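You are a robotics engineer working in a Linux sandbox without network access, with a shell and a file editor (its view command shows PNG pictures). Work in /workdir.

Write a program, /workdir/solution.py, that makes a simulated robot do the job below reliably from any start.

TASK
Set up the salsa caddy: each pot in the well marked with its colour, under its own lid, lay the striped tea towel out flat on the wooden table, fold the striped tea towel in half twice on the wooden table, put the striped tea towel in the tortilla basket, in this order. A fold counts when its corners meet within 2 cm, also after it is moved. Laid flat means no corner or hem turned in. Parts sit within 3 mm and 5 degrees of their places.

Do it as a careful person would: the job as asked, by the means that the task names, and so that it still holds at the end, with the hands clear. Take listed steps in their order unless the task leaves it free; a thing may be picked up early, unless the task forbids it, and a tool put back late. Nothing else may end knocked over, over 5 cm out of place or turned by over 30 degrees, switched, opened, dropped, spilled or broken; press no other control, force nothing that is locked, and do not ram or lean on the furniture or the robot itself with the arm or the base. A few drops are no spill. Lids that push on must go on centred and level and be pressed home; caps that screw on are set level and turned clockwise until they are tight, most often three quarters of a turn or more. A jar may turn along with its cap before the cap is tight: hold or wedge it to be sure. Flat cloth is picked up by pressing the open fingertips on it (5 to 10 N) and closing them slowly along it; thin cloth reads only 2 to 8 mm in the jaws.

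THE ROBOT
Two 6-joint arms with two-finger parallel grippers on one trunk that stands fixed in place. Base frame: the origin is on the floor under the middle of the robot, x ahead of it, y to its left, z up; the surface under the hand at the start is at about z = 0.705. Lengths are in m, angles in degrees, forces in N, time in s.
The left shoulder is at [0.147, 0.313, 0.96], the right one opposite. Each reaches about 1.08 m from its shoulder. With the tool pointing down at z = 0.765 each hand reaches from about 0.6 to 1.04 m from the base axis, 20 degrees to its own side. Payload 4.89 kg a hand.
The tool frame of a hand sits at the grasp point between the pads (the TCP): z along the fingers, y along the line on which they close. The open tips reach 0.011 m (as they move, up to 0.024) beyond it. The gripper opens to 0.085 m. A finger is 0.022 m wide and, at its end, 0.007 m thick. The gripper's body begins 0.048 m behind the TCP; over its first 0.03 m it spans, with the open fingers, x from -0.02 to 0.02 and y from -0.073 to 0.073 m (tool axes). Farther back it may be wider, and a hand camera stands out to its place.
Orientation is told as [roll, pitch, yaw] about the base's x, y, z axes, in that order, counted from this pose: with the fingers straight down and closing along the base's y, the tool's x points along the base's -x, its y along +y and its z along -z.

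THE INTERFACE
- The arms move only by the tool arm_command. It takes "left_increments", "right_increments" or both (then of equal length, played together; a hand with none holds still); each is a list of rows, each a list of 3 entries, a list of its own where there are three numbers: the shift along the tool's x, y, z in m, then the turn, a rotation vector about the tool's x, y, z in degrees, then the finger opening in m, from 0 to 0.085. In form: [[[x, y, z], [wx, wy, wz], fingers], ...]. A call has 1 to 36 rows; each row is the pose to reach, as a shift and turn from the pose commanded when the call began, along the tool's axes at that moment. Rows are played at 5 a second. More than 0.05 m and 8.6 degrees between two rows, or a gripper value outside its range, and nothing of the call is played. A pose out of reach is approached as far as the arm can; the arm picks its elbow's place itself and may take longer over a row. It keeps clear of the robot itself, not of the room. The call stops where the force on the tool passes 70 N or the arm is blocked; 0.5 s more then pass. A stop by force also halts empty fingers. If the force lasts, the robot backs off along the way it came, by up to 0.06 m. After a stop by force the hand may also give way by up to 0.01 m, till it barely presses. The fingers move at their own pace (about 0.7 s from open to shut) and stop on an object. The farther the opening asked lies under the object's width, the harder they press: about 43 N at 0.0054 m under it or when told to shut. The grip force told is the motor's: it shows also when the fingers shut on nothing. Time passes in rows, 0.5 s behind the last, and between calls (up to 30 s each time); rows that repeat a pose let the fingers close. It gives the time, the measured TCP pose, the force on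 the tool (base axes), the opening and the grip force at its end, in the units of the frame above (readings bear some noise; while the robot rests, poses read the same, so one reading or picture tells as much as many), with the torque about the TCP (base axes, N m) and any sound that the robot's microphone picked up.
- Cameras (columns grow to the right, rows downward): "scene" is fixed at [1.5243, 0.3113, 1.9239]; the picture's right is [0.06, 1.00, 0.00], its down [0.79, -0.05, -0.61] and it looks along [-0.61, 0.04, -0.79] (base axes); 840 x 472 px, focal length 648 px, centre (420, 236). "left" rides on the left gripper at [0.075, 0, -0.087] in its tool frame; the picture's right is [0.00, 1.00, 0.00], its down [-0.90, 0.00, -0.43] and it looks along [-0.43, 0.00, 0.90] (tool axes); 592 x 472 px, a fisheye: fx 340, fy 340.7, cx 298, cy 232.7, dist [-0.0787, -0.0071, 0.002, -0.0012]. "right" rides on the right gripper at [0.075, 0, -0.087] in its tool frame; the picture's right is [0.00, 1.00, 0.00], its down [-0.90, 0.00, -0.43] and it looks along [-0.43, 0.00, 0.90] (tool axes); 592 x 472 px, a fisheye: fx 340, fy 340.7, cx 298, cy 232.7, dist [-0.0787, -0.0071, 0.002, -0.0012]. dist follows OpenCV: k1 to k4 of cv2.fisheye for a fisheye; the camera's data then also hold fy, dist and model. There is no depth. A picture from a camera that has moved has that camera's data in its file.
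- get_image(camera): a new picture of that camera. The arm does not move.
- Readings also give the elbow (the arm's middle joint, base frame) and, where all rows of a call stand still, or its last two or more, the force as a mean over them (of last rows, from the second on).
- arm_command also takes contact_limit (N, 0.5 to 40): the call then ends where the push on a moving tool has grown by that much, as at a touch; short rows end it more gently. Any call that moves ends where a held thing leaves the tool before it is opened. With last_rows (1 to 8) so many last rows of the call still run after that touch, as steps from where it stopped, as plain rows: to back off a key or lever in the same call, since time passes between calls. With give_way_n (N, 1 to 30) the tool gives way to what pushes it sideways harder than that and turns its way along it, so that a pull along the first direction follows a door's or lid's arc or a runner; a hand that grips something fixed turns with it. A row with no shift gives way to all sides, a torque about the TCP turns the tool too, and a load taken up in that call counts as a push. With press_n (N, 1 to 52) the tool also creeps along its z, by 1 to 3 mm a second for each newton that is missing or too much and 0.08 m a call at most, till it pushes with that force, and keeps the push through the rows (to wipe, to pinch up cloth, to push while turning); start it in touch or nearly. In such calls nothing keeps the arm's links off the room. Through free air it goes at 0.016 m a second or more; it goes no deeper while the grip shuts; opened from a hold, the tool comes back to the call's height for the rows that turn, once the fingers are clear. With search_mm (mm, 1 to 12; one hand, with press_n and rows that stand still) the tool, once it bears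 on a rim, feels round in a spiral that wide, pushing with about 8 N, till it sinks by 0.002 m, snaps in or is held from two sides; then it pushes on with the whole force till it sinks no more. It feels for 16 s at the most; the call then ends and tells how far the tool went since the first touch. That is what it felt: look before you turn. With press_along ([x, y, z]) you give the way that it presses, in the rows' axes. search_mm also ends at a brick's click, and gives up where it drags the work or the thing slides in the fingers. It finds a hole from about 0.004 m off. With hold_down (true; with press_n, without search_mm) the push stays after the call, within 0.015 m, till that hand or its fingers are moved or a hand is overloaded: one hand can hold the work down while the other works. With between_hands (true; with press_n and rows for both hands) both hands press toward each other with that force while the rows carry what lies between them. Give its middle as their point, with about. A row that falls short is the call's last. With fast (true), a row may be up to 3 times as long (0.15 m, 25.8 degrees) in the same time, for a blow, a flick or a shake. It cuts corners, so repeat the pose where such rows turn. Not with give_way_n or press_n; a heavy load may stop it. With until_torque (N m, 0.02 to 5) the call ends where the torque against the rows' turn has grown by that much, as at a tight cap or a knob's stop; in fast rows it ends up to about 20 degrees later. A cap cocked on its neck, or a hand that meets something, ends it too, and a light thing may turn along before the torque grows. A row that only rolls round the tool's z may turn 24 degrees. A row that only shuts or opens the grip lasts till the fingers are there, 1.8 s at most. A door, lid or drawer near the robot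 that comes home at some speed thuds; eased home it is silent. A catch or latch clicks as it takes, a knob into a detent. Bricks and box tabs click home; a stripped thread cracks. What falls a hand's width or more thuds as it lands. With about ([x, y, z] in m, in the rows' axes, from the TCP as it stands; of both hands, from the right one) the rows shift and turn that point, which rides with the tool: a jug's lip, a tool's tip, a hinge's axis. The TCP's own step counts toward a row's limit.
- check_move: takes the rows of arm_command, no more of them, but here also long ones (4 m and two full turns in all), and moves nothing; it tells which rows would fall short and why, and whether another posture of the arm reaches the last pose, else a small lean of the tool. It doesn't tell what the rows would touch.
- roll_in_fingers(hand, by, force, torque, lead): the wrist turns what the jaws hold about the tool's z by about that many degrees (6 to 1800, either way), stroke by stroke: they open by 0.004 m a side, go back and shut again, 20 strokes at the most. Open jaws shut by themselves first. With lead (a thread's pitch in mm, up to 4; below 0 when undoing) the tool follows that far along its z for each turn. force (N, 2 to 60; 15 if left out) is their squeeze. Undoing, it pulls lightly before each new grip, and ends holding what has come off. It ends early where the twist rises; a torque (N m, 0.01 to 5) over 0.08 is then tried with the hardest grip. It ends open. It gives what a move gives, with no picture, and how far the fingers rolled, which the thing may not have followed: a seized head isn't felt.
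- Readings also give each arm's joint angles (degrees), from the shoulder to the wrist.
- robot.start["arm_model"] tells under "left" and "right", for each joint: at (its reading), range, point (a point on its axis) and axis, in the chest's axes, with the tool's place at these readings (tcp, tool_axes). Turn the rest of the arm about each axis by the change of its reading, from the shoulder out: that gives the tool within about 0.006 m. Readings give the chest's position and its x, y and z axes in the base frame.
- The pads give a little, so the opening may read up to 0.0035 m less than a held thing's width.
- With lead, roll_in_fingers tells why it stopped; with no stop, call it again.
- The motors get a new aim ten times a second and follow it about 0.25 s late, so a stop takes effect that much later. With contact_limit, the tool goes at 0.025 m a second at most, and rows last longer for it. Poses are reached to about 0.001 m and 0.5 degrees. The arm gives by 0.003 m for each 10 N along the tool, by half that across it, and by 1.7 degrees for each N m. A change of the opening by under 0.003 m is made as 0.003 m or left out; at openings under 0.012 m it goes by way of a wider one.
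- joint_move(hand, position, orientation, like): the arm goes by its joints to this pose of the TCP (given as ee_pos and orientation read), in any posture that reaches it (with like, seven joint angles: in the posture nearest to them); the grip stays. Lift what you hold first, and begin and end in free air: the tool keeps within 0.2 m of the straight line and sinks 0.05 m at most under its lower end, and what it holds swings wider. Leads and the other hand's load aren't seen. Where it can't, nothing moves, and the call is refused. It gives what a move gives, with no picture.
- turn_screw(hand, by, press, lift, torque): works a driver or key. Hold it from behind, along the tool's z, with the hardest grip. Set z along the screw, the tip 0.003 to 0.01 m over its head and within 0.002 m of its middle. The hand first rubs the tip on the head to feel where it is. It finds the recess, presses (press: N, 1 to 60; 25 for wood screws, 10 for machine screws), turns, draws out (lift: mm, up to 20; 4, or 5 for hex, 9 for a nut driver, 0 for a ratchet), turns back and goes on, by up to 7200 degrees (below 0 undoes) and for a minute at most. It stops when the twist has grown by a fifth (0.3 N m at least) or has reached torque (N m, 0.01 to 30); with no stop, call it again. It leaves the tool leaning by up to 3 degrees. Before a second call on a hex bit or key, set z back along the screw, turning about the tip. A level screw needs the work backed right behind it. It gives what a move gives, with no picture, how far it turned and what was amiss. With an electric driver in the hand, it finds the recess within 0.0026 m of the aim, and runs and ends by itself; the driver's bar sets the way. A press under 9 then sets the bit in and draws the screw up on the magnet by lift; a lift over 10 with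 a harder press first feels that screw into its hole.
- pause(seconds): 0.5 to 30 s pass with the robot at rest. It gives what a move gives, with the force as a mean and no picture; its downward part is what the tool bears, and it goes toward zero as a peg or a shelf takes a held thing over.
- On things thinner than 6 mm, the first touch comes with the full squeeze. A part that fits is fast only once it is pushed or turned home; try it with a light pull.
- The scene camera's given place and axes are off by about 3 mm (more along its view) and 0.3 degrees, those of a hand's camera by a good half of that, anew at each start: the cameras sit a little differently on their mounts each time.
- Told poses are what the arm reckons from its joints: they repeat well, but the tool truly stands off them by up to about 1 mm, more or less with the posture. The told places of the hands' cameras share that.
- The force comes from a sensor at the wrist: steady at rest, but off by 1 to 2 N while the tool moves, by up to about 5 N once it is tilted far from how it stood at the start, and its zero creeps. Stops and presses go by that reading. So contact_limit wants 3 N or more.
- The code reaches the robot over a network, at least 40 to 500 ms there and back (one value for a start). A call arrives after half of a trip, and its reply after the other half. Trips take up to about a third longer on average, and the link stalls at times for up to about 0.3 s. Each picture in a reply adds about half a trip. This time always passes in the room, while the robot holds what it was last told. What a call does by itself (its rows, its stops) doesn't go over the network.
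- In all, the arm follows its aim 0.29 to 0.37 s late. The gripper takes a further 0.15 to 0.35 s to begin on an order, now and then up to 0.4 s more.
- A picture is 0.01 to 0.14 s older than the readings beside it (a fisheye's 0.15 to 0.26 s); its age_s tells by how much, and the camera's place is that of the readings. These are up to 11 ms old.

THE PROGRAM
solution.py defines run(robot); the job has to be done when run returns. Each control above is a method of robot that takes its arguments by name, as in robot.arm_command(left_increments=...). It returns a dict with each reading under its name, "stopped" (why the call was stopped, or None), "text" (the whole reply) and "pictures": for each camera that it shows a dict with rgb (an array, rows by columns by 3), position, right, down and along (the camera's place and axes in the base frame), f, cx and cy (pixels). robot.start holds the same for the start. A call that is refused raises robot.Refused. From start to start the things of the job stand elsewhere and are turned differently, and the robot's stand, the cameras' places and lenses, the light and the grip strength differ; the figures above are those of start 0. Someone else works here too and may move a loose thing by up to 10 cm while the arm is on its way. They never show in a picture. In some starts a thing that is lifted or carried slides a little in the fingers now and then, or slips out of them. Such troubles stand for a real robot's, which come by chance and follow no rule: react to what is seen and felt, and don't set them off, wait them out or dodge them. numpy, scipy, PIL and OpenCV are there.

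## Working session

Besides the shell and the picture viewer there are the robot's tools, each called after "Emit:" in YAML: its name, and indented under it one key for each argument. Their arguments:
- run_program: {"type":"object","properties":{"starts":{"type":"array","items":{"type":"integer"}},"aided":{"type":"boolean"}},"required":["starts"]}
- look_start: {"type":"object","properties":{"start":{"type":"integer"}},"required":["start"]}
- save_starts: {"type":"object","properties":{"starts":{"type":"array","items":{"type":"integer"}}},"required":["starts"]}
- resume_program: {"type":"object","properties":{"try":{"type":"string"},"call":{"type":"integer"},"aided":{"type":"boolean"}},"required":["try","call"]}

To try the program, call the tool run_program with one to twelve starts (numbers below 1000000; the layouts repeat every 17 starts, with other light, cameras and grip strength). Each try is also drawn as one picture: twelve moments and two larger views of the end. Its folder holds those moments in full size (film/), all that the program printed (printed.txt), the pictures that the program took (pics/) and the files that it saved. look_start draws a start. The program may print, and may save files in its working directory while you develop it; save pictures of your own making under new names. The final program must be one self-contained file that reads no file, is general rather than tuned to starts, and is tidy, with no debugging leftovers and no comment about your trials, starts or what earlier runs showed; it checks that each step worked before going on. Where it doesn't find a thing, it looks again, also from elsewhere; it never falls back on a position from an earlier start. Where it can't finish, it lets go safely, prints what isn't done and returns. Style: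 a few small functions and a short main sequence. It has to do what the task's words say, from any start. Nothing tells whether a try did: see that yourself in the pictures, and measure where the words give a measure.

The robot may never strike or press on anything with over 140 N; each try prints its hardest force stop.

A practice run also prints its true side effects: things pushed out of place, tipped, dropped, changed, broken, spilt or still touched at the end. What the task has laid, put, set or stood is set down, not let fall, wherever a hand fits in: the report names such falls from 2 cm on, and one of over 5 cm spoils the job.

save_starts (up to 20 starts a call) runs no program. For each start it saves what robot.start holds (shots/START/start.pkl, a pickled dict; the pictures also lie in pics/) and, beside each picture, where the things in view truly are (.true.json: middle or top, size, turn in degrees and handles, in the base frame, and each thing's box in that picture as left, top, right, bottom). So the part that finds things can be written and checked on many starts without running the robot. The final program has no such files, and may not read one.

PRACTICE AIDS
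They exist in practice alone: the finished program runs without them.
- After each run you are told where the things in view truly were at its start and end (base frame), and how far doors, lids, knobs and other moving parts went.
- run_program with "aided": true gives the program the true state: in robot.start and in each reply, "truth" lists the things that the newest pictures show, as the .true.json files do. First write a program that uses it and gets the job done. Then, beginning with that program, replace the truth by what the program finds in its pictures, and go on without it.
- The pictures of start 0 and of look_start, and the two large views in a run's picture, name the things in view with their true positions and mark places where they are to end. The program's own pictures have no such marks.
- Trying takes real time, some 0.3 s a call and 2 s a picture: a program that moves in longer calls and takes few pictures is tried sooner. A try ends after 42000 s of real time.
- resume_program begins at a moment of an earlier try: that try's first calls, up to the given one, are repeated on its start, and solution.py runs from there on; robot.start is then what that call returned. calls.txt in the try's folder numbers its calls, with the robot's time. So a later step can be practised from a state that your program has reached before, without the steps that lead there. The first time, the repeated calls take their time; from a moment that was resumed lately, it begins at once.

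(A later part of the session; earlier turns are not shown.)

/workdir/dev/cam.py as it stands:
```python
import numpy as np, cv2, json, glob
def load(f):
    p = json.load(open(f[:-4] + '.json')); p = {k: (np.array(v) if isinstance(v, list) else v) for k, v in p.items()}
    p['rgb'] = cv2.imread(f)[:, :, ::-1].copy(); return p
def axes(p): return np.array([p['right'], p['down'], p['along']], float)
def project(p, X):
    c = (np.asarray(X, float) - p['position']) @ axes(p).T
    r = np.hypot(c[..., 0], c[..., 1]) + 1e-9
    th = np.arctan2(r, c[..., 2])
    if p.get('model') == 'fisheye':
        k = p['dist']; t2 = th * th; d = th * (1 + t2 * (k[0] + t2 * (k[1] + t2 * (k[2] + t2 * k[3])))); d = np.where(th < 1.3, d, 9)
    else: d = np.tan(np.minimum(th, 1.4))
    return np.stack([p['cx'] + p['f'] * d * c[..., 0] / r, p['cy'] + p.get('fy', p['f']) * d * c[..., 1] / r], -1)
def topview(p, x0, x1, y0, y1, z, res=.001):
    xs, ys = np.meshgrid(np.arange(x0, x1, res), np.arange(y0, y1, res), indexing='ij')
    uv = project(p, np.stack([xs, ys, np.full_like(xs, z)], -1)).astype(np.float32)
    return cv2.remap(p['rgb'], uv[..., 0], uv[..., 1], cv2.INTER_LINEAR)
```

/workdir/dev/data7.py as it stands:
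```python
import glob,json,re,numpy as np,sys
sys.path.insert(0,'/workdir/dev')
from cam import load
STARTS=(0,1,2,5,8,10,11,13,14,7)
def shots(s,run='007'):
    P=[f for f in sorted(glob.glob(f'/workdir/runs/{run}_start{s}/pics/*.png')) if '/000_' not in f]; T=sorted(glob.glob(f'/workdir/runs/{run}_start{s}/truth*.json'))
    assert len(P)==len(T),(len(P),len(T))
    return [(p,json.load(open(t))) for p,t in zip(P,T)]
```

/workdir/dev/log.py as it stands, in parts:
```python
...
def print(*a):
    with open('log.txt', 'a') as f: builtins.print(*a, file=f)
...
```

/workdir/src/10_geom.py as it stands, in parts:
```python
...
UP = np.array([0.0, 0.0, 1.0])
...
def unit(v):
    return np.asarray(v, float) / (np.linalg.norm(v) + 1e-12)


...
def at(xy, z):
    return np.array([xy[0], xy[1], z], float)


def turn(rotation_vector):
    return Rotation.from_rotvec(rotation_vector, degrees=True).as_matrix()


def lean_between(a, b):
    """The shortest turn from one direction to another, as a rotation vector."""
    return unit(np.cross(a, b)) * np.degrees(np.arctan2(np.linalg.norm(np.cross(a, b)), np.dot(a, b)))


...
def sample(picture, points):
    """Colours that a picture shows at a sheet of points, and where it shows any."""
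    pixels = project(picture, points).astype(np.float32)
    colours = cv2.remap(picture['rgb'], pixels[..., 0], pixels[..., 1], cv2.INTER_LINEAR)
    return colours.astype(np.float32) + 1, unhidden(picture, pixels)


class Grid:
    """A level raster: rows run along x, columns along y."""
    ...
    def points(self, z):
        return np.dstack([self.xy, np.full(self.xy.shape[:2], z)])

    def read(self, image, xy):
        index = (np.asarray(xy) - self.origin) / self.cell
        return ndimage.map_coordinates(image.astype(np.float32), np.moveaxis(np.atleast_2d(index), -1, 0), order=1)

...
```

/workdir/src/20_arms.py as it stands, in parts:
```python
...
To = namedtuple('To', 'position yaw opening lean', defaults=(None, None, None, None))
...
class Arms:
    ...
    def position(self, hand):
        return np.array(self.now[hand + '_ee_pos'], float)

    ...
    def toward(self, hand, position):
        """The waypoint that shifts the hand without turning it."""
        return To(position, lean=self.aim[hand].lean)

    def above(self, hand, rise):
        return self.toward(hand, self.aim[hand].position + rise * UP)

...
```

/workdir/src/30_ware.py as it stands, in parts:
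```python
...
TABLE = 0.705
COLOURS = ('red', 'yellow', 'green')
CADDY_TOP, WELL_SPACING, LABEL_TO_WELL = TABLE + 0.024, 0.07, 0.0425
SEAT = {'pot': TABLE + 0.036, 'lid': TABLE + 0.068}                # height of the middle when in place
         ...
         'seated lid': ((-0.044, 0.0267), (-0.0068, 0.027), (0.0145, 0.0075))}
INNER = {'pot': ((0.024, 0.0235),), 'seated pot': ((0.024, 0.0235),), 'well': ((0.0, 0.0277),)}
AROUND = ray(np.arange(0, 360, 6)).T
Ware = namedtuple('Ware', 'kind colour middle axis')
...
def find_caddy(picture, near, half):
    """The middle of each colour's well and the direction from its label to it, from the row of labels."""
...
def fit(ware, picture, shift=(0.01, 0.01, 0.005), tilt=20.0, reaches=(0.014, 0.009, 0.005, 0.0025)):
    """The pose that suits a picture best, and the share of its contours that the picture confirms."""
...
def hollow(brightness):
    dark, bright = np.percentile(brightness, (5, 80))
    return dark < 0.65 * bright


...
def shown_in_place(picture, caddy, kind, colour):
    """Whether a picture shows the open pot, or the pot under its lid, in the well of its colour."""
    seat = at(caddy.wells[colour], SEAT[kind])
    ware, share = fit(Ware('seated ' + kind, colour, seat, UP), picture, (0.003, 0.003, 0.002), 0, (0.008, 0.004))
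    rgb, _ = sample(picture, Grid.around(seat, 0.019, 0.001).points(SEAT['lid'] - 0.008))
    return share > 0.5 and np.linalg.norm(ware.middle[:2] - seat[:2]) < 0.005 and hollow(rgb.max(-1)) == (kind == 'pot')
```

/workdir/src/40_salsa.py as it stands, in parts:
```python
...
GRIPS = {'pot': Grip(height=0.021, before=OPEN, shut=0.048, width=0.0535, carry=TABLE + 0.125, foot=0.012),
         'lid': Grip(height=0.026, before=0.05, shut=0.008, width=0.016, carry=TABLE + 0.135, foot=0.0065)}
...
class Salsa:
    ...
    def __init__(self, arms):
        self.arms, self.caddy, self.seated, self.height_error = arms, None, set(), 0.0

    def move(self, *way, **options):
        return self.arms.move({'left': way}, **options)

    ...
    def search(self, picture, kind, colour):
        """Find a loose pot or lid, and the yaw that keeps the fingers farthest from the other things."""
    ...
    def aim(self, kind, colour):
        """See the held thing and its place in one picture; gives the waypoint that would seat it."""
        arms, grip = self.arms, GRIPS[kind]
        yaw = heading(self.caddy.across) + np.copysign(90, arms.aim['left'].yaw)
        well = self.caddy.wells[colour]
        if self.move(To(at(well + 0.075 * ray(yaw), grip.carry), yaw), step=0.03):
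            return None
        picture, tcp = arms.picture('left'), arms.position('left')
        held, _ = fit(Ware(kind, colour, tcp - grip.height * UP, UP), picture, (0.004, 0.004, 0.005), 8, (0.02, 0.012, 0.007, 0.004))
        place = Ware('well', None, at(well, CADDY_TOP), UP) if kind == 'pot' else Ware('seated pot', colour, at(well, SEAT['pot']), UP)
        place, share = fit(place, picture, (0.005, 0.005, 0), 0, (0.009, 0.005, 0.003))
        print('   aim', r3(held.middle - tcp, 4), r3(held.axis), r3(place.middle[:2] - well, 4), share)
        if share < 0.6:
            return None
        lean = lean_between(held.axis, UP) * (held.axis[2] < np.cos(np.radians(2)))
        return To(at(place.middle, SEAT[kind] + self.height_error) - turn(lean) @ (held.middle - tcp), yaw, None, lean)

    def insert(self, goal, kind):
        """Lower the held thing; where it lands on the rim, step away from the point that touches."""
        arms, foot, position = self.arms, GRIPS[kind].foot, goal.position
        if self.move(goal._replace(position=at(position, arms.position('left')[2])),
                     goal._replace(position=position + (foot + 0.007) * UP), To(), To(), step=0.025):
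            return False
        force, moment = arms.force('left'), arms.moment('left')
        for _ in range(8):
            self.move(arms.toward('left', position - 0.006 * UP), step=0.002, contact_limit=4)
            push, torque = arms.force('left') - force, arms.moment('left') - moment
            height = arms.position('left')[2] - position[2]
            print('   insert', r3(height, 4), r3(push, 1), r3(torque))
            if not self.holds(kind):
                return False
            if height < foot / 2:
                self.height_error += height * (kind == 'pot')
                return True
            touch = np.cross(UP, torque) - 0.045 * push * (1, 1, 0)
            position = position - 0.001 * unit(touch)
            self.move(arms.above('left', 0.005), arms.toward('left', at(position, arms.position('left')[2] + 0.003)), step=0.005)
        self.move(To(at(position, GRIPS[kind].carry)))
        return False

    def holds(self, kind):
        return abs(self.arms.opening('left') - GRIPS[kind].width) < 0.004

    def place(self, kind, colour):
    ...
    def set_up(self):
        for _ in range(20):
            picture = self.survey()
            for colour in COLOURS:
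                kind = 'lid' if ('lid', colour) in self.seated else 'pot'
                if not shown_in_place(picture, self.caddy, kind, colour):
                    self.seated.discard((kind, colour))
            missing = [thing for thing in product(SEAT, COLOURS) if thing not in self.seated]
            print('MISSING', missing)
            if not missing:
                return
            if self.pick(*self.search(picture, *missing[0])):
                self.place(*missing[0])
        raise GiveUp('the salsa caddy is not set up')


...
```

View /workdir/viz/a.png

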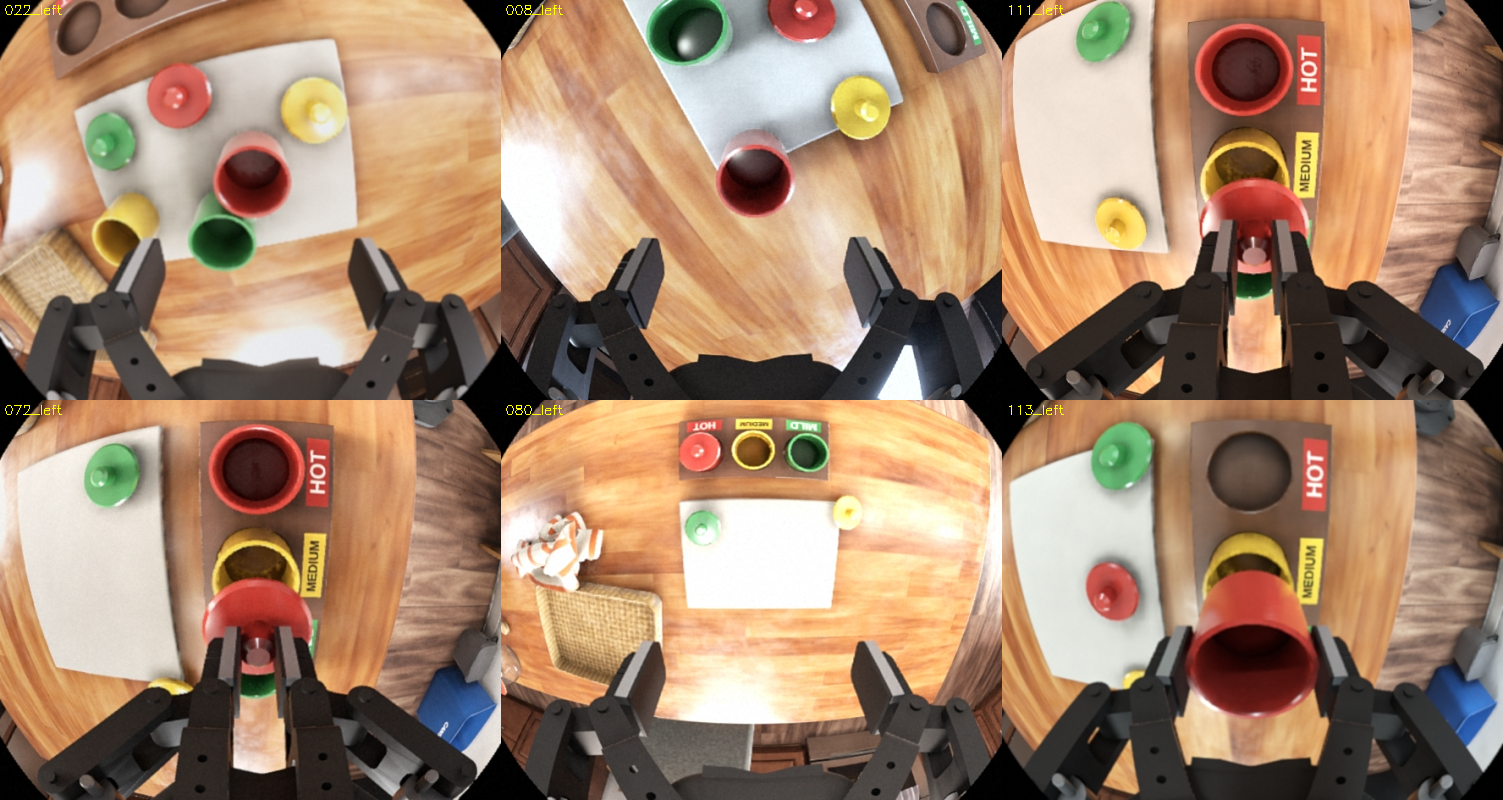

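```bash
cd /workdir && cat > dev/logs.py <<'E'
import glob,re,json,sys,numpy as np
sys.path.insert(0,'/workdir/dev')
from cam import load
def events(run,s):
    """[(line, picture path or None, call number)]"""
    d=f'/workdir/runs/{run}_start{s}'; P=iter(f for f in sorted(glob.glob(d+'/pics/*.png')) if '/000_' not in f); out=[]
    for l in open(d+'/log.txt'):
        m=re.match(r'#(\d+)',l); out.append((l.rstrip(),next(P) if ' PIC ' in l else None,m and int(m[1])))
    return out
def pos(l): return np.array(json.loads(re.search(r' [lr] (\[.*?\])',l)[1]))
def truth(run,s,n): return json.load(open(f'/workdir/runs/{run}_start{s}/truth{n:03d}.json'))
E
cat > t3.py <<'E'
import sys,time,glob; sys.path.insert(0,'dev')
from logs import *
exec(''.join(open(f).read() for f in sorted(glob.glob('src/*.py'))))
np.set_printoptions(precision=1,suppress=True,linewidth=200)
for s in (20,21,22,23,32,33,29):
    ev=events('008',s); n=0; print('==',s)
    for i,(l,p,c) in enumerate(ev):
        if l.startswith('MISSING'): kind,col=(re.findall(r"'(\w+)'",l)+[0,0])[:2]
        if l.startswith('   aim') and n<7:
            n+=1; q=load(ev[i-1][1]); tcp=pos(ev[i-2][0]); grip=GRIPS[kind]
            held,_=fit(Ware(kind, col, tcp - grip.height * UP, UP), q, (0.004, 0.004, 0.005), 8, (0.02, 0.012, 0.007, 0.004))
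            well=np.array(q['position'])
            pl = Ware('well', None, at(well, CADDY_TOP), UP) if kind == 'pot' else Ware('seated pot', col, at(well, SEAT['pot']), UP)
            f,sh=fit(pl,q,(.005,.005,.005),0,(.012,.008,.005,.003))
            goal=at(f.middle,SEAT[kind]+f.middle[2]-pl.middle[2])-(held.middle-tcp)
            T=[]
            for j in range(i+1,len(ev)):
                if ev[j][0].startswith(('   aim','MISSING')): break
                if ev[j][0].startswith('   insert'): T.append((pos(ev[j-1][0])-goal)*1000)
            print(kind,col[0],f'dz {1000*(f.middle[2]-pl.middle[2]):.1f} sh {sh:.2f}',*(T[:1]+T[1:][-1:]),len(T))
E
python3 t3.py
```

```text
== 20
pot r dz -6.0 sh 1.00 [-0.6  0.4 13.8] [ 2.1  1.7 15.8] 8
pot r dz -7.2 sh 1.00 0
pot r dz -7.4 sh 1.00 0
pot r dz -7.4 sh 1.00 0
== 21
pot r dz -2.9 sh 0.98 [-0.1  0.2  4.5] 1
pot y dz -3.1 sh 0.97 [-0.4 -0.3  4.5] 1
pot g dz -3.3 sh 0.97 [ 0.7  0.1 10.6] 1
lid r dz 1.0 sh 0.88 [0.4 0.2 1.3] 1
== 22
pot r dz -4.5 sh 1.00 [ 0.6 -0.2 13.5] [-1.   2.7 15. ] 8
pot r dz -4.3 sh 0.98 [-0.2 -0.3  3.2] 1
pot y dz -4.5 sh 0.98 [ 0.7 -0.2 13.3] [-0.5 -0.7  3.4] 2
pot g dz -4.4 sh 1.00 [-0.1  0.4  2.6] 1
lid r dz -0.4 sh 0.93 [ 0.5 -0.5  0.8] 1
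lid y dz -0.5 sh 0.92 [-1.6  0.9  1.9] 1
lid g dz -1.2 sh 0.97 [-0.1  0.5  0.1] 1
== 23
pot r dz -6.6 sh 0.98 0
pot r dz -6.8 sh 1.00 [ 0.7 -0.5 14.1] [ 0.6 -0.6  4.6] 3
pot y dz -6.5 sh 0.98 [ 0.6  0.5 10.3] 1
pot g dz -6.9 sh 0.98 0
pot g dz -6.7 sh 0.95 0
pot g dz -6.6 sh 0.95 0
pot g dz -6.8 sh 0.97 0
== 32
pot r dz -4.6 sh 1.00 [ 0.4  0.2 12.1] [-0.4  1.2  3.6] 2
pot y dz -3.6 sh 0.95 [-0.4 -0.5 12.1] [-2.3  2.9 13.8] 8
pot y dz -4.3 sh 1.00 [0.2 0.7 3.8] 1
pot g dz -4.9 sh 0.98 [-0.8 -0.2 12.4] [ 4.3 -3.9 14.6] 8
pot g dz -4.4 sh 0.95 [-0.2  0.3  3. ] 1
lid r dz -0.6 sh 0.93 [-0.5 -0.6 -0.5] 1
lid y dz -1.1 sh 0.97 [ 0.1  2.1 -0.5] 1
== 33
pot r dz 0.4 sh 0.98 [ 0.2 -0.2 11.6] [ 3.1  1.1 14.2] 8
pot r dz 0.4 sh 0.97 [-0.3  0.6  3.2] 1
pot y dz 0.2 sh 1.00 [0.5 0.3 3.6] 1
pot g dz 0.5 sh 0.95 [ 0.  -0.2 11.7] [-0.6  0.5  2.1] 2
lid r dz 4.8 sh 0.97 0
lid r dz 4.4 sh 0.94 0
lid r dz 4.7 sh 0.95 0
== 29
pot r dz -4.2 sh 1.00 [-0.   0.4  5. ] 1
pot y dz -4.8 sh 1.00 [-0.2 -0.3 16. ] [-0.7 -0.7  6.1] 2
pot g dz -5.3 sh 1.00 [-0.4  0.1  5.4] 1
pot r dz -8.2 sh 0.12 0
pot r dz -3.7 sh 0.98 [-0.4  0.4  3.3] 1
pot y dz -3.7 sh 1.00 [-0.2 -0.1 14.7] [-0.7  0.8  5.4] 2
pot r dz -3.7 sh 0.10 0
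```

```bash
cd /workdir && python3 - <<'E'
s=open('src/30_ware.py').read()
s=s.replace("'well': ((0.0, 0.0277),)","'well': ((0.0, 0.0272),)")
a=s.index('    ware, share = fit(Ware(\'seated \' + kind')
s=s[:a]+'''    ware, share = fit(Ware('seated ' + kind, colour, seat, UP), picture, (0.004, 0.004, 0.004), 0, (0.009, 0.005, 0.003))
    top = at(ware.middle, SEAT['lid'] - 0.008) + np.arange(0.01, 0.026, 0.001)[:, None, None] * np.c_[AROUND, 0 * AROUND[:, 0]]
    print('   shown', kind, colour, r3(ware.middle - seat), r3(share, 2), hollow(sample(picture, top)[0].max(-1)))
    return (share > 0.55 and np.linalg.norm(ware.middle[:2] - seat[:2]) < 0.006
            and hollow(sample(picture, top)[0].max(-1)) == (kind == 'pot'))
'''
s=s.replace("    dark, bright = np.percentile(brightness, (5, 80))\n    return dark < 0.65 * bright","    dark, bright = np.percentile(brightness, (5, 85))\n    return dark < 0.65 * bright")
open('src/30_ware.py','w').write(s)
s=open('src/40_salsa.py').read()
s=s.replace("self.arms, self.caddy, self.seated, self.height_error = arms, None, set(), 0.0","self.arms, self.caddy, self.seated = arms, None, set()")
a=s.index("        place = Ware('well'"); b=s.index('    def holds')
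s=s[:a]+'''        place = Ware('well', None, at(well, CADDY_TOP), UP) if kind == 'pot' else Ware('seated pot', colour, at(well, SEAT['pot']), UP)
        seen, share = fit(place, picture, (0.005, 0.005, 0.005), 0, (0.012, 0.008, 0.005, 0.003))
        print('   aim', r3(held.middle - tcp, 4), r3(held.axis), r3(seen.middle - place.middle, 4), r3(share, 2))
        if share < 0.65:
            return None
        lean = lean_between(held.axis, UP) * (held.axis[2] < np.cos(np.radians(2)))
        return To(at(well, SEAT[kind]) + seen.middle - place.middle - turn(lean) @ (held.middle - tcp), yaw, None, lean)

    def insert(self, goal, kind):
        """Lower the held thing and press it home; where it lands on the rim, step away from the point that bears."""
        arms, foot, seat = self.arms, GRIPS[kind].foot, goal.position
        self.move(goal._replace(position=at(seat, arms.position('left')[2])), goal._replace(position=seat + (foot + 0.005) * UP), step=0.025)
        for _ in range(8):
            self.move(arms.toward('left', seat - 0.005 * UP), step=0.002, contact_limit=4)
            touch, force, moment = arms.position('left'), arms.force('left'), arms.moment('left')
            self.move(arms.above('left', -0.003), To())
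            push, torque = arms.force('left') - force, arms.moment('left') - moment
            print('   insert', r3(touch - goal.position, 4), r3(push, 1), r3(torque))
            if not self.holds(kind):
                return False
            if touch[2] - seat[2] < foot / 2 - 0.0002 and push[2] > 2:
                return True
            if push[2] > 2:
                seat = at(touch - 0.0008 * unit(np.cross(UP, torque) - 0.045 * push * (1, 1, 0)), seat[2])
                self.move(arms.above('left', 0.006), arms.toward('left', at(seat, touch[2] + 0.002)), step=0.006)
        self.move(To(at(seat, GRIPS[kind].carry)))
        return False

'''+s[b:]
s=s.replace('''                if not shown_in_place(picture, self.caddy, kind, colour):
                    self.seated.discard((kind, colour))''','''                if (kind, colour) in self.seated and not shown_in_place(picture, self.caddy, kind, colour):
                    self.seated.discard((kind, colour))''')
s=s.replace("for _ in range(20):","for _ in range(12):")
open('src/40_salsa.py','w').write(s)
E
cat > t3.py <<'E'
import sys,time,glob; sys.path.insert(0,'dev')
from logs import *
exec(''.join(open(f).read() for f in sorted(glob.glob('src/*.py'))))
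P=print; last=[]
def print(*a): last[:]=a
def r3(v, n=3): return np.round(np.asarray(v, float), n).tolist()
sh={}
for s in (20,21,22,23,26,32,33,29):
    ev=events('008',s); n=0
    for i,(l,p,c) in enumerate(ev):
        if l.startswith('MISSING') and ev[i-1][1] and n<8:
            n+=1; q=load(ev[i-1][1]); T=truth('008',s,ev[i-1][2]); W=find_caddy(q,np.array(q['position'][:2]),.26)
            for col in COLOURS:
                there=lambda k: any(t['name']=='salsa '+k and np.linalg.norm(t['centre']-at(W.wells[col],SEAT[k]))<.01 for t in T)
                for kind in SEAT:
                    want=there('lid') if kind=='lid' else there('pot') and not there('lid')
                    if kind=='pot' and there('lid'): continue
                    got=shown_in_place(q,W,kind,col)
                    if want: sh.setdefault(kind,[]).append(last[4])
                    if got!=want: P(s,n,want,*last)
P({k:sorted(v)[:8] for k,v in sh.items()})
E
python3 t3.py
```

```text
{'pot': [0.61, 0.62, 0.62, 0.62, 0.62, 0.63, 0.64, 0.67], 'lid': [0.6, 0.6, 0.6, 0.62, 0.65, 0.75, 0.85, 0.85]}
```

```bash
cd /workdir && sed -i 's/return (share > 0.55 and/return (share > 0.42 and/' src/30_ware.py
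ls runs | sed 's/_start.*//' | uniq -c; ls runs | grep -E "^00[45]"; cat dev/flat.py dev/e4.py | cut -c1-220
```

```text
      1 002
      3 003
      6 004
      1 005
     12 006
     10 007
      8 008
004_start0
004_start1
004_start11
004_start14
004_start16
004_start8
005_start11
def grab(b, h, k, toward):
    for i in range(3):
        c = b.towel(); d = unit(toward[:2] - c[k, :2])
        b.pinch({h: (c[k, :2] + (.028 + .004 * i) * d, ori(0, 0, np.clip(ang(d), -125, 125)))})
        b.up([h], .04); c = b.towel()
        if c[k, 2] > .72: return
        b.up([h], .02, .04)
def flatten(b):
    tx, ty, _ = b.thing('wooden table')['top']; ex = tx - .35; my = ty + .26; mx = ex + .15
    c = b.towel()
    grab(b, 'right', 3, c.mean(0))
    b.play(right=[([mx - .03, my - .02, 1.26], tilt(35, 90), 0)] + [(None, None, 0)] * 3, left=[([mx, my + .30, .92], ori(0, 0, -60), .04)])
    b.play(right=[([mx, my + .03, 1.23], None, 0), ([mx, my - .14, 1.02], tilt(15, 90), 0)], step=.03)
    grab(b, 'left', 1, b.cmd['right'][0])
    b.play(left=[([mx - .05, my + .235, 1.03], ori(0, 0, -90), 0)] + [(None, None, 0)] * 2, right=[([mx - .05, my - .235, 1.03], ori(0, 0, 90), 0)], step=.03)
    b.towel()
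    b.play(**{h: [([ex, my + s * .235, .97], None, 0), ([ex + .28, my + s * .235, .745], None, 0)] for h, s in (('left', 1), ('right', -1))}, step=.03)
    b.play(left=[(None, None, .04)] * 3 + [([ex + .2, my + .15, .93], ori(0, 0, -40), .04)])
    b.pic('left'); c = b.towel()
    grab(b, 'left', 2, c[2] + [.1, -.03, 0])
    b.play(**{h: [([mx - .05, my + s * .2, 1.06], ori(0, 0, -90 * s), 0)] + [(None, None, 0)] * 2 for h, s in (('left', 1), ('right', -1))}, step=.03)
    b.pic('scene'); b.towel()
    b.play(**{h: [([ex - .02, my + s * .2, 1.0], None, 0), ([ex + .315, my + s * .2, .74], None, 0)] for h, s in (('left', 1), ('right', -1))}, step=.03)
    b.towel()
    b.play(**{h: [(None, None, .04)] * 3 + [([ex + .315, my + s * .2, .8], None, .04), ([ex + .14, my + s * .16, 1.0], ori(0, 0, 0), .085)] for h, s in (('left', 1), ('right', -1))})
    b.pic('left'); b.pic('right'); b.towel()
    return ex, my
def run(robot):
    b = Bot(robot); print(time.strftime('%X'))
    b.play(right=[(None, None, .04)] * 3 + [([.64, -.06, .82], None, .04)], left=[([.5, .8, .95], ori(), .04)])
    c = b.towel(); h = 'right'
    spot = c[0, :2] + [.085, .03]
    def still(gs): return [(None, None, g) for g in gs]
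    w = .04
    V = [('one7', [0] * 4, dict(press_n=7)), ('plain', [0] * 4, {}), ('slow7', [.034, .028, .022, .016, 0, 0, 0], dict(press_n=7)),
         ('plainslow', [.034, .028, .022, .016, 0, 0, 0], {}), ('one4', [0] * 4, dict(press_n=4)), ('one12', [0] * 4, dict(press_n=12))]
    for name, gs, kw in V:
        print('TEST', name)
        b.play(**{h: [([*spot, .77], ori(0, 0, 60), w), ([*spot, .735], None, w)]})
        b.play(**{h: still([w] * 3)}, press_n=kw.get('press_n', 5))
        r = b.play(**{h: still(gs)}, **kw); print(r['text'].split('\n')[-1][:200])
        b.pic(h); print('   then', b.last.get(h + '_opening'), b.last.get(h + '_grasp_force'))
        b.up([h], .03); b.towel()
        b.play(**{h: [(b.cmd[h][0] - [0, 0, .025], None, 0)] + still([w] * 3) + [(b.cmd[h][0], None, w)]}, step=.025)
    print(time.strftime('%X'))
```

View /workdir/runs/004_start8/film.png

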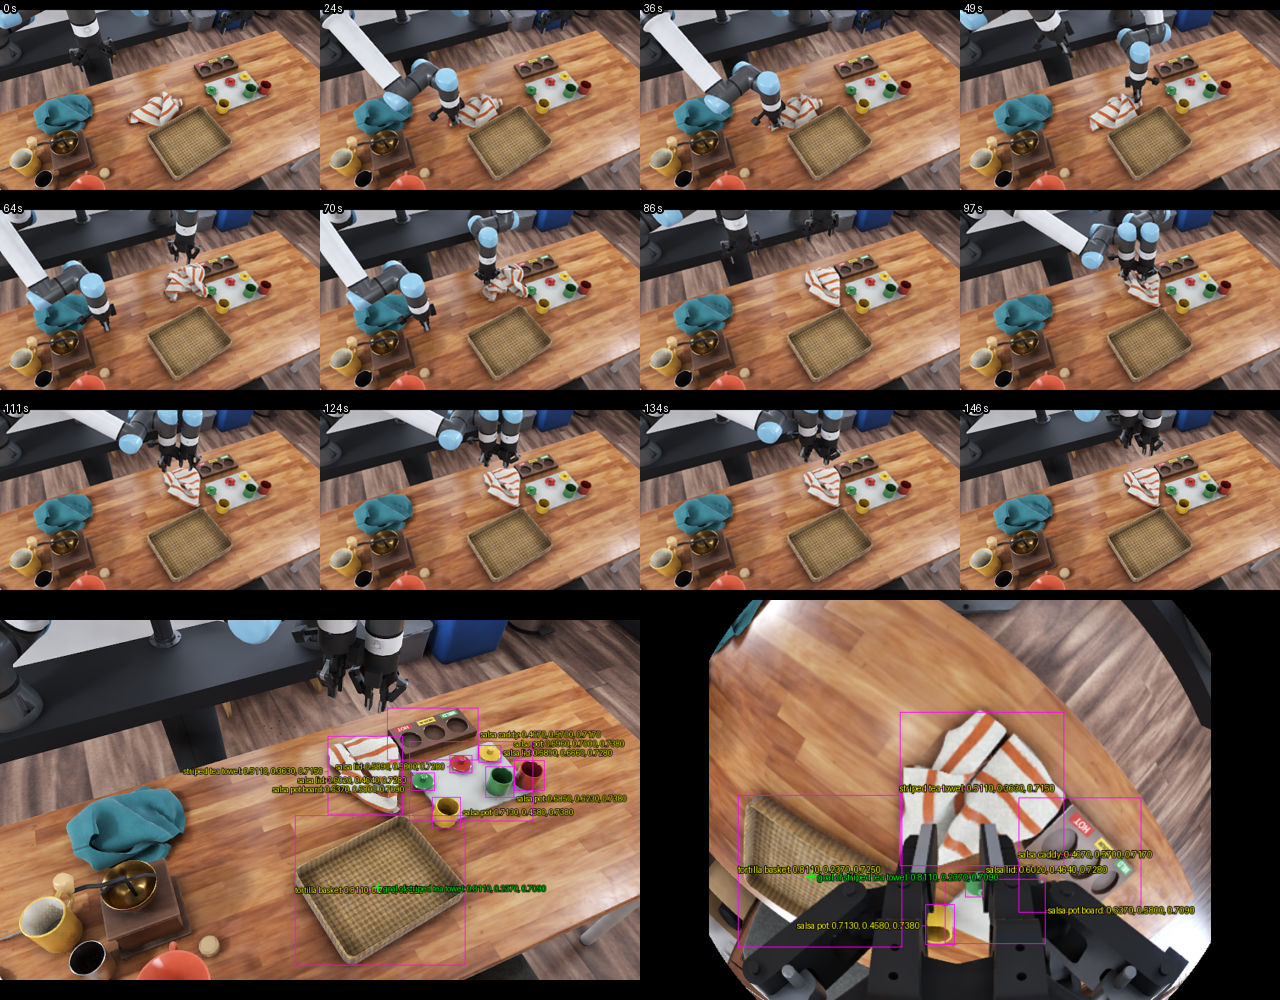

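```bash
cd /workdir && for s in 0 1 8 11 14 16; do echo == $s; grep -E "TOWEL" runs/004_start$s/log.txt | cut -c1-150 | tail -4; done; cat dev/old_cloth.py | cut -c1-200
```

```text
== 0
   TOWEL [[0.472, 0.359, 0.706], [0.549, 0.396, 0.708], [0.671, 0.491, 0.707], [0.537, 0.299, 0.706]] sides [0.085 0.155 0.234 0.088] open 0.29 top 0.
   TOWEL [[0.472, 0.359, 0.706], [0.549, 0.396, 0.708], [0.671, 0.491, 0.707], [0.537, 0.299, 0.706]] sides [0.085 0.155 0.234 0.088] open 0.29 top 0.
   TOWEL [[0.472, 0.359, 0.706], [0.549, 0.396, 0.708], [0.671, 0.491, 0.707], [0.537, 0.299, 0.706]] sides [0.085 0.155 0.234 0.088] open 0.29 top 0.
   TOWEL [[0.472, 0.359, 0.706], [0.549, 0.396, 0.708], [0.671, 0.491, 0.707], [0.537, 0.299, 0.706]] sides [0.085 0.155 0.234 0.088] open 0.29 top 0.
== 1
   TOWEL [[0.628, -0.082, 0.712], [0.692, 0.053, 0.706], [0.61, -0.033, 0.722], [0.717, -0.14, 0.706]] sides [0.15  0.12  0.152 0.106] open 0.25 top 0
   TOWEL [[0.628, -0.082, 0.712], [0.692, 0.053, 0.706], [0.61, -0.033, 0.722], [0.717, -0.14, 0.706]] sides [0.15  0.12  0.152 0.106] open 0.25 top 0
   TOWEL [[0.628, -0.082, 0.712], [0.692, 0.053, 0.706], [0.61, -0.033, 0.722], [0.717, -0.14, 0.706]] sides [0.15  0.12  0.152 0.106] open 0.25 top 0
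   TOWEL [[0.628, -0.082, 0.712], [0.692, 0.053, 0.706], [0.61, -0.033, 0.722], [0.717, -0.14, 0.706]] sides [0.15  0.12  0.152 0.106] open 0.25 top 0
== 8
   TOWEL [[0.462, 0.398, 0.706], [0.589, 0.394, 0.706], [0.428, 0.319, 0.706], [0.5, 0.313, 0.708]] sides [0.127 0.178 0.072 0.093] open 0.25 top 0.74
   TOWEL [[0.462, 0.398, 0.706], [0.589, 0.394, 0.706], [0.428, 0.319, 0.706], [0.5, 0.313, 0.708]] sides [0.127 0.178 0.072 0.093] open 0.25 top 0.74
   TOWEL [[0.462, 0.398, 0.706], [0.589, 0.394, 0.706], [0.428, 0.319, 0.706], [0.5, 0.313, 0.708]] sides [0.127 0.178 0.072 0.093] open 0.25 top 0.74
   TOWEL [[0.462, 0.398, 0.706], [0.589, 0.394, 0.706], [0.428, 0.319, 0.706], [0.5, 0.313, 0.708]] sides [0.127 0.178 0.072 0.093] open 0.25 top 0.74
== 11
   TOWEL [[0.647, 0.293, 0.71], [0.444, 0.352, 0.706], [0.721, 0.371, 0.71], [0.712, 0.005, 0.722]] sides [0.211 0.278 0.366 0.295] open 0.4 top 0.734
   TOWEL [[0.647, 0.293, 0.71], [0.444, 0.352, 0.706], [0.721, 0.371, 0.71], [0.712, 0.005, 0.722]] sides [0.211 0.278 0.366 0.295] open 0.4 top 0.734
   TOWEL [[0.647, 0.293, 0.71], [0.444, 0.352, 0.706], [0.721, 0.371, 0.71], [0.712, 0.005, 0.722]] sides [0.211 0.278 0.366 0.295] open 0.4 top 0.734
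   TOWEL [[0.647, 0.293, 0.71], [0.444, 0.352, 0.706], [0.721, 0.371, 0.71], [0.712, 0.005, 0.722]] sides [0.211 0.278 0.366 0.295] open 0.4 top 0.734
== 14
   TOWEL [[0.621, 0.208, 0.706], [0.539, 0.392, 0.706], [0.706, 0.297, 0.707], [0.568, 0.064, 0.709]] sides [0.201 0.192 0.271 0.153] open 0.29 top 0.
   TOWEL [[0.621, 0.208, 0.706], [0.539, 0.392, 0.706], [0.706, 0.297, 0.707], [0.568, 0.064, 0.709]] sides [0.201 0.192 0.271 0.153] open 0.29 top 0.
   TOWEL [[0.613, 0.203, 0.706], [0.549, 0.394, 0.755], [0.707, 0.296, 0.706], [0.574, 0.068, 0.751]] sides [0.207 0.192 0.268 0.148] open 0.28 top 0.
   TOWEL [[0.612, 0.203, 0.706], [0.545, 0.401, 0.706], [0.707, 0.296, 0.707], [0.575, 0.056, 0.706]] sides [0.209 0.193 0.274 0.152] open 0.31 top 0.
== 16
   TOWEL [[0.485, 0.268, 0.706], [0.458, 0.398, 0.706], [0.706, 0.352, 0.706], [0.566, 0.353, 0.708]] sides [0.133 0.252 0.14  0.117] open 0.24 top 0.
   TOWEL [[0.485, 0.268, 0.706], [0.458, 0.398, 0.706], [0.706, 0.352, 0.706], [0.566, 0.353, 0.708]] sides [0.133 0.252 0.14  0.117] open 0.24 top 0.
   TOWEL [[0.484, 0.268, 0.706], [0.469, 0.394, 0.706], [0.71, 0.357, 0.706], [0.566, 0.353, 0.707]] sides [0.127 0.244 0.144 0.118] open 0.24 top 0.7
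   TOWEL [[0.484, 0.268, 0.706], [0.464, 0.393, 0.706], [0.711, 0.357, 0.706], [0.566, 0.353, 0.707]] sides [0.127 0.25  0.145 0.118] open 0.24 top 0.


# ---------------------------------------------------------------- seeing the towel

LONG, WIDE = 0.45, 0.30
PITCH, STRIPE, FIRST_STRIPE = 0.0485, 0.0125, 0.012   # stripe spacing, width, distance from the white hem


class Cloth:
    """The towel as several pictures agree on it; glare on the wood differs between them and drops out."""

    def __init__(self, pictures, grid, z, allowed):
        self.grid = grid
        views = [sample(picture, grid.points(z)) for picture in pictures]
        known = allowed & np.any([seen for _, seen in views], 0)
        blue = [np.where(seen, rgb[..., 2] / rgb[..., 0], np.inf) for rgb, seen in views]
        rough = known & (np.min(blue, 0) > 0.75) & (np.min(blue, 0) < 1.2)
        near_stripe = grid.morph(self.stripes_between(rough, np.min(blue, 0) < 0.55), cv2.MORPH_DILATE, 0.03)
        self.mask = np.zeros_like(known)
        if (rough & near_stripe).sum() < 50:
            return
        levels = [np.median(b[rough & near_stripe & (b < 9)]) if (rough & near_stripe & (b < 9)).any() else 1 for b in blue]
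        self.pale = np.where(known, np.min([b / level for b, level in zip(blue, levels)], 0), 0.5)
        white = grid.morph((self.pale > 0.82) & (self.pale < 1.25), cv2.MORPH_OPEN, 0.005)
        self.stripes = self.stripes_between(white, self.pale < 0.58)
        body = biggest(grid.morph(white | self.stripes, cv2.MORPH_CLOSE, 0.022), self.stripes)
        body = ndimage.binary_fill_holes(body)
        self.stripes &= body
        votes = np.zeros(body.shape)
        for rgb, seen in views:
            if (seen & self.stripes).sum() > 20:
                red, green = rgb[..., 0], rgb[..., 1] / rgb[..., 0]
                orange = green < np.median(green[seen & self.stripes]) + 0.06
                votes += seen & orange & (red > 0.8 * np.median(red[seen & self.stripes]))
        rim = grid.morph(body, cv2.MORPH_DILATE, 0.018) & known & (votes > 0)
        self.mask = biggest(grid.morph(grid.morph(body | rim, cv2.MORPH_CLOSE, 0.008), cv2.MORPH_OPEN, 0.006))

    def stripes_between(self, white, orange):
        return self.grid.morph(white, cv2.MORPH_CLOSE, 0.026) & orange
```

View /workdir/runs/005_start11/film.png

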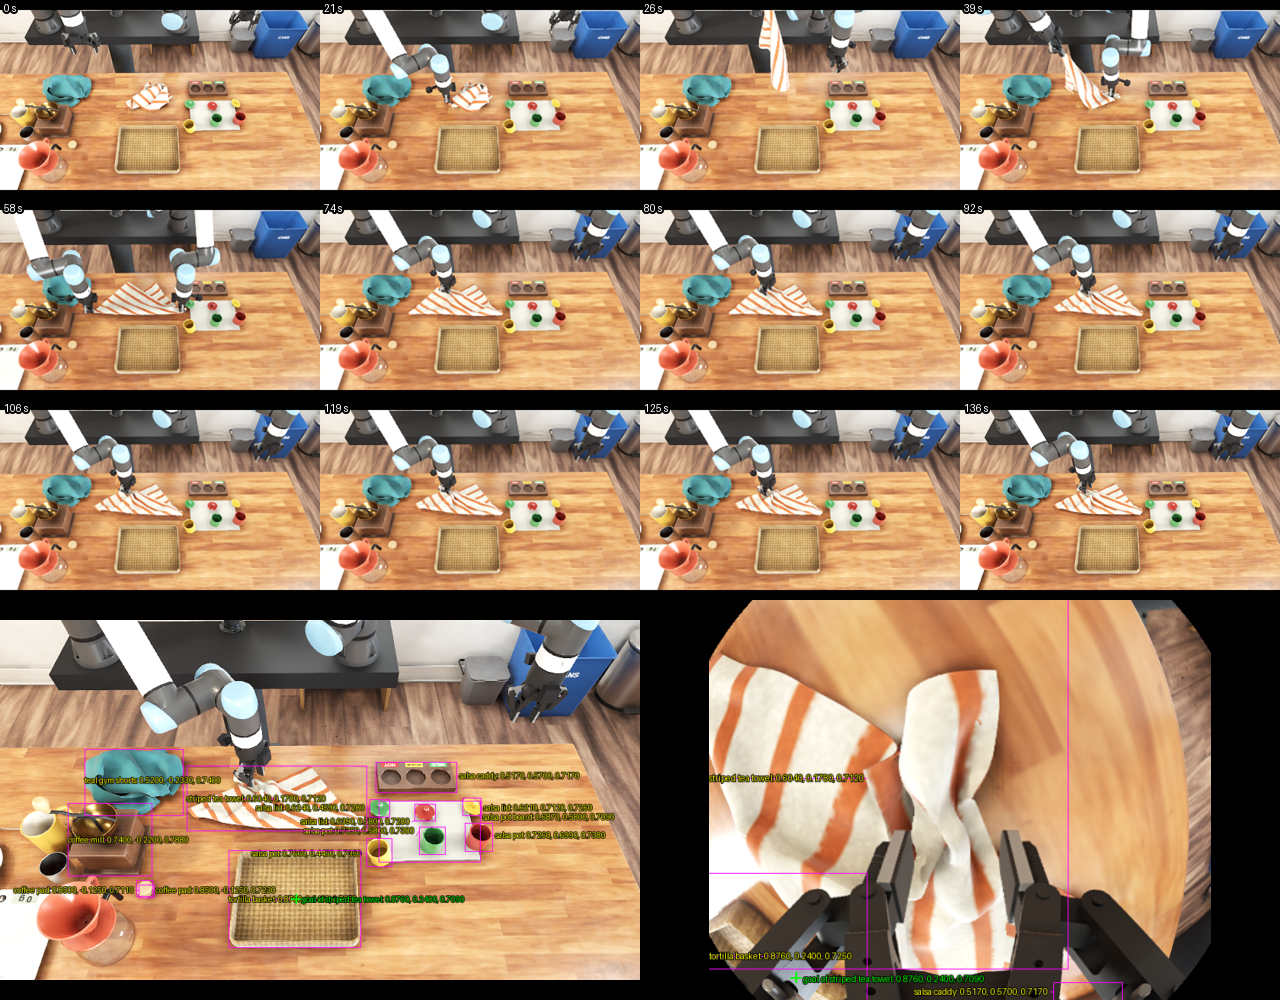

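```bash
cd /workdir && ls runs | grep -E "^00[23]"; for d in runs/002* runs/003* runs/005*; do echo == $d; ls $d/pics | wc -l; cat $d/log.txt $d/printed.txt 2>/dev/null | grep -E "TOWEL" | cut -c1-150 | uniq | awk '{a[NR]=$0} END{for(i=1;i<=NR;i+=int(NR/7)+1) print a[i]; print a[NR]}'; done
```

```text
002_start0
003_start0
003_start11
003_start7
== runs/002_start0
20

== runs/003_start0
18
   TOWEL [[0.536, 0.28, 0.706], [0.52, 0.426, 0.706], [0.589, 0.386, 0.706], [0.626, 0.153, 0.706]] sides [0.147 0.08  0.236 0.156] open 0.23 top 0.78
   TOWEL [[0.542, 0.318, 0.989], [0.54, 0.388, 0.779], [0.508, 0.298, 0.888], [0.547, 0.293, 1.232]] sides [0.221 0.145 0.346 0.244] open 0.14 top 1.2
   TOWEL [[0.552, 0.213, 0.719], [0.553, 0.422, 0.706], [0.523, 0.193, 0.706], [0.546, 0.171, 0.963]] sides [0.209 0.231 0.259 0.248] open 0.21 top 0.
   TOWEL [[0.519, 0.147, 0.748], [0.542, 0.478, 0.984], [0.504, 0.348, 0.755], [0.543, 0.06, 0.983]] sides [0.407 0.266 0.369 0.252] open 0.27 top 1.0
   TOWEL [[0.543, 0.165, 0.754], [0.542, 0.509, 0.985], [0.519, 0.36, 0.761], [0.543, 0.06, 0.983]] sides [0.414 0.27  0.374 0.252] open 0.25 top 1.01
   TOWEL [[0.403, 0.168, 0.706], [0.663, 0.507, 0.724], [0.428, 0.359, 0.706], [0.656, 0.062, 0.722]] sides [0.428 0.278 0.375 0.275] open 0.54 top 0.
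   TOWEL [[0.403, 0.168, 0.706], [0.663, 0.507, 0.724], [0.428, 0.359, 0.706], [0.656, 0.062, 0.722]] sides [0.428 0.278 0.375 0.275] open 0.54 top 0.
== runs/003_start11
18
   TOWEL [[0.554, 0.218, 0.706], [0.563, 0.37, 0.706], [0.601, 0.304, 0.706], [0.604, 0.1, 0.706]] sides [0.152 0.076 0.204 0.128] open 0.22 top 0.778
   TOWEL [[0.554, 0.218, 0.706], [0.563, 0.37, 0.706], [0.602, 0.304, 0.706], [0.6, 0.093, 0.706]] sides [0.152 0.077 0.211 0.133] open 0.23 top 0.778
   TOWEL [[0.578, 0.289, 0.706], [0.531, 0.372, 0.987], [0.498, 0.283, 0.734], [0.588, 0.12, 0.706]] sides [0.297 0.27  0.188 0.169] open 0.18 top 1.0
   TOWEL [[0.579, 0.298, 0.706], [0.53, 0.402, 0.986], [0.492, 0.321, 0.733], [0.585, 0.134, 0.706]] sides [0.303 0.268 0.211 0.164] open 0.19 top 1.0
   TOWEL [[0.578, 0.298, 0.706], [0.65, 0.402, 0.726], [0.494, 0.314, 0.723], [0.593, 0.139, 0.706]] sides [0.128 0.179 0.202 0.16 ] open 0.27 top 0.7
   TOWEL [[0.578, 0.298, 0.706], [0.65, 0.402, 0.726], [0.494, 0.314, 0.723], [0.593, 0.139, 0.706]] sides [0.128 0.179 0.202 0.16 ] open 0.27 top 0.7
== runs/003_start7
18
   TOWEL [[0.599, 0.232, 0.706], [0.556, 0.372, 0.706], [0.637, 0.335, 0.706], [0.606, 0.098, 0.706]] sides [0.146 0.089 0.239 0.134] open 0.21 top 0.
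   TOWEL [[0.549, 0.251, 0.996], [0.58, 0.298, 0.753], [0.494, 0.256, 0.844], [0.529, 0.227, 1.24]] sides [0.249 0.132 0.399 0.246] open 0.13 top 1.26
   TOWEL [[0.544, 0.141, 0.725], [0.586, 0.359, 0.706], [0.517, 0.197, 0.706], [0.528, 0.106, 0.97]] sides [0.223 0.176 0.279 0.248] open 0.23 top 0.9
   TOWEL [[0.56, 0.086, 0.761], [0.537, 0.32, 0.706], [0.53, 0.168, 0.706], [0.528, -0.009, 0.991]] sides [0.241 0.152 0.335 0.251] open 0.32 top 1.01
   TOWEL [[0.559, 0.086, 0.761], [0.537, 0.32, 0.706], [0.53, 0.168, 0.706], [0.528, -0.009, 0.991]] sides [0.241 0.152 0.335 0.251] open 0.32 top 1.0
   TOWEL [[0.418, -0.048, 0.706], [0.54, 0.319, 0.706], [0.53, 0.168, 0.706], [0.649, -0.011, 0.731]] sides [0.387 0.151 0.216 0.235] open 0.42 top 0.
   TOWEL [[0.418, -0.048, 0.706], [0.54, 0.319, 0.706], [0.53, 0.168, 0.706], [0.649, -0.011, 0.731]] sides [0.387 0.151 0.216 0.235] open 0.42 top 0.
== runs/005_start11
14
   TOWEL [[0.45, 0.091, 0.707], [0.669, 0.417, 0.706], [0.469, 0.263, 0.706], [0.68, -0.093, 0.711]] sides [0.393 0.252 0.414 0.295] open 0.54 top 0.7
   TOWEL [[0.474, 0.087, 0.708], [0.676, 0.417, 0.706], [0.467, 0.268, 0.706], [0.637, -0.072, 0.706]] sides [0.387 0.257 0.38  0.228] open 0.46 top 0
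   TOWEL [[0.479, 0.087, 0.715], [0.673, 0.417, 0.706], [0.466, 0.272, 0.706], [0.626, -0.069, 0.706]] sides [0.383 0.253 0.377 0.215] open 0.46 top 0
   TOWEL [[0.474, 0.091, 0.724], [0.665, 0.416, 0.706], [0.464, 0.273, 0.706], [0.599, -0.061, 0.706]] sides [0.377 0.247 0.36  0.198] open 0.45 top 0
   TOWEL [[0.474, 0.091, 0.724], [0.665, 0.416, 0.706], [0.464, 0.273, 0.706], [0.599, -0.061, 0.706]] sides [0.377 0.247 0.36  0.198] open 0.45 top 0
```

```bash
cd /workdir && cat > t3.py <<'E'
import sys,time,glob; sys.path.insert(0,'dev')
from data7 import *
exec(''.join(open(f).read() for f in sorted(glob.glob('src/*.py'))))
cols=[]
for s in (0,2,11,13,14):
    S=shots(s); p=load(S[1][0]); e=np.array(p['position']); ex,ty=e[0]-.1,e[1]-.25
    g=Grid((ex-.06,ex+.64),(ty-.12,ty+.64),.0022)
    rgb,seen=sample(p,g.points(TABLE)); r,gg,b=np.moveaxis(ndimage.gaussian_filter(rgb,(.7,.7,0)),-1,0)
    u=np.log(r/gg); v=np.log(gg/b)
    hue=np.degrees(np.arctan2(v,u))
    f=lambda a,lo,hi: cv2.applyColorMap(np.uint8(np.clip((a-lo)/(hi-lo),0,1)*255),cv2.COLORMAP_JET)
    cols.append(np.vstack([np.uint8(rgb-1)[...,::-1],f(v-u,-.2,.4),f(u+v,0,1.6)]))
h=min(c.shape[0] for c in cols); cv2.imwrite('viz/a.png',np.hstack([c[:h] for c in cols]))
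E
python3 t3.py; python3 - <<'E'
import json
for s in range(17):
    T=json.load(open(f'/workdir/shots/{s}/pics/000_scene.true.json'))['things']; g=lambda n:[t for t in T if t['name']==n]
    tx,ty,_=g('wooden table')[0]['top']; B=g('tortilla basket')
    if s==0: print(B)
    b=B[0]; c=b.get('top') or b['centre']; bo=g('salsa pot board')
    print(s,round(c[0]-tx+.35,3),round(c[1]-ty,3),b['yaw'] if 'yaw' in b else b,bo and (round(bo[0]['centre'][0]-tx+.35,3),round(bo[0]['centre'][1]-ty,3),bo[0]['yaw']),end=' | ')
E
```

```text
[{'name': 'tortilla basket', 'top': [0.87, 0.339, 0.709], 'size': [0.278, 0.214], 'yaw': -99.0}]
0 0.484 0.325 -99.0 [] | 1 0.475 0.323 -96.0 (0.301, 0.666, -90.0) | 2 0.442 0.327 -85.0 (0.301, 0.666, -90.0) | 3 0.458 0.339 -80.0 [] | 4 0.456 0.34 -99.0 [] | 5 0.454 0.326 -87.0 (0.299, 0.667, -87.0) | 6 0.456 0.324 -78.0 (0.303, 0.651, -93.0) | 7 0.442 0.327 -82.0 [] | 8 0.466 0.329 -81.0 (0.301, 0.667, -90.0) | 9 0.45 0.349 -87.0 (0.302, 0.673, -91.0) | 10 0.455 0.322 -94.0 (0.306, 0.662, -90.0) | 11 0.49 0.327 -90.0 [] | 12 0.453 0.337 -84.0 (0.301, 0.667, -90.0) | 13 0.452 0.32 -98.0 (0.301, 0.667, -90.0) | 14 0.488 0.349 -102.0 [] | 15 0.454 0.345 -78.0 (0.291, 0.665, -92.0) | 16 0.486 0.326 -90.0 [] | 
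```

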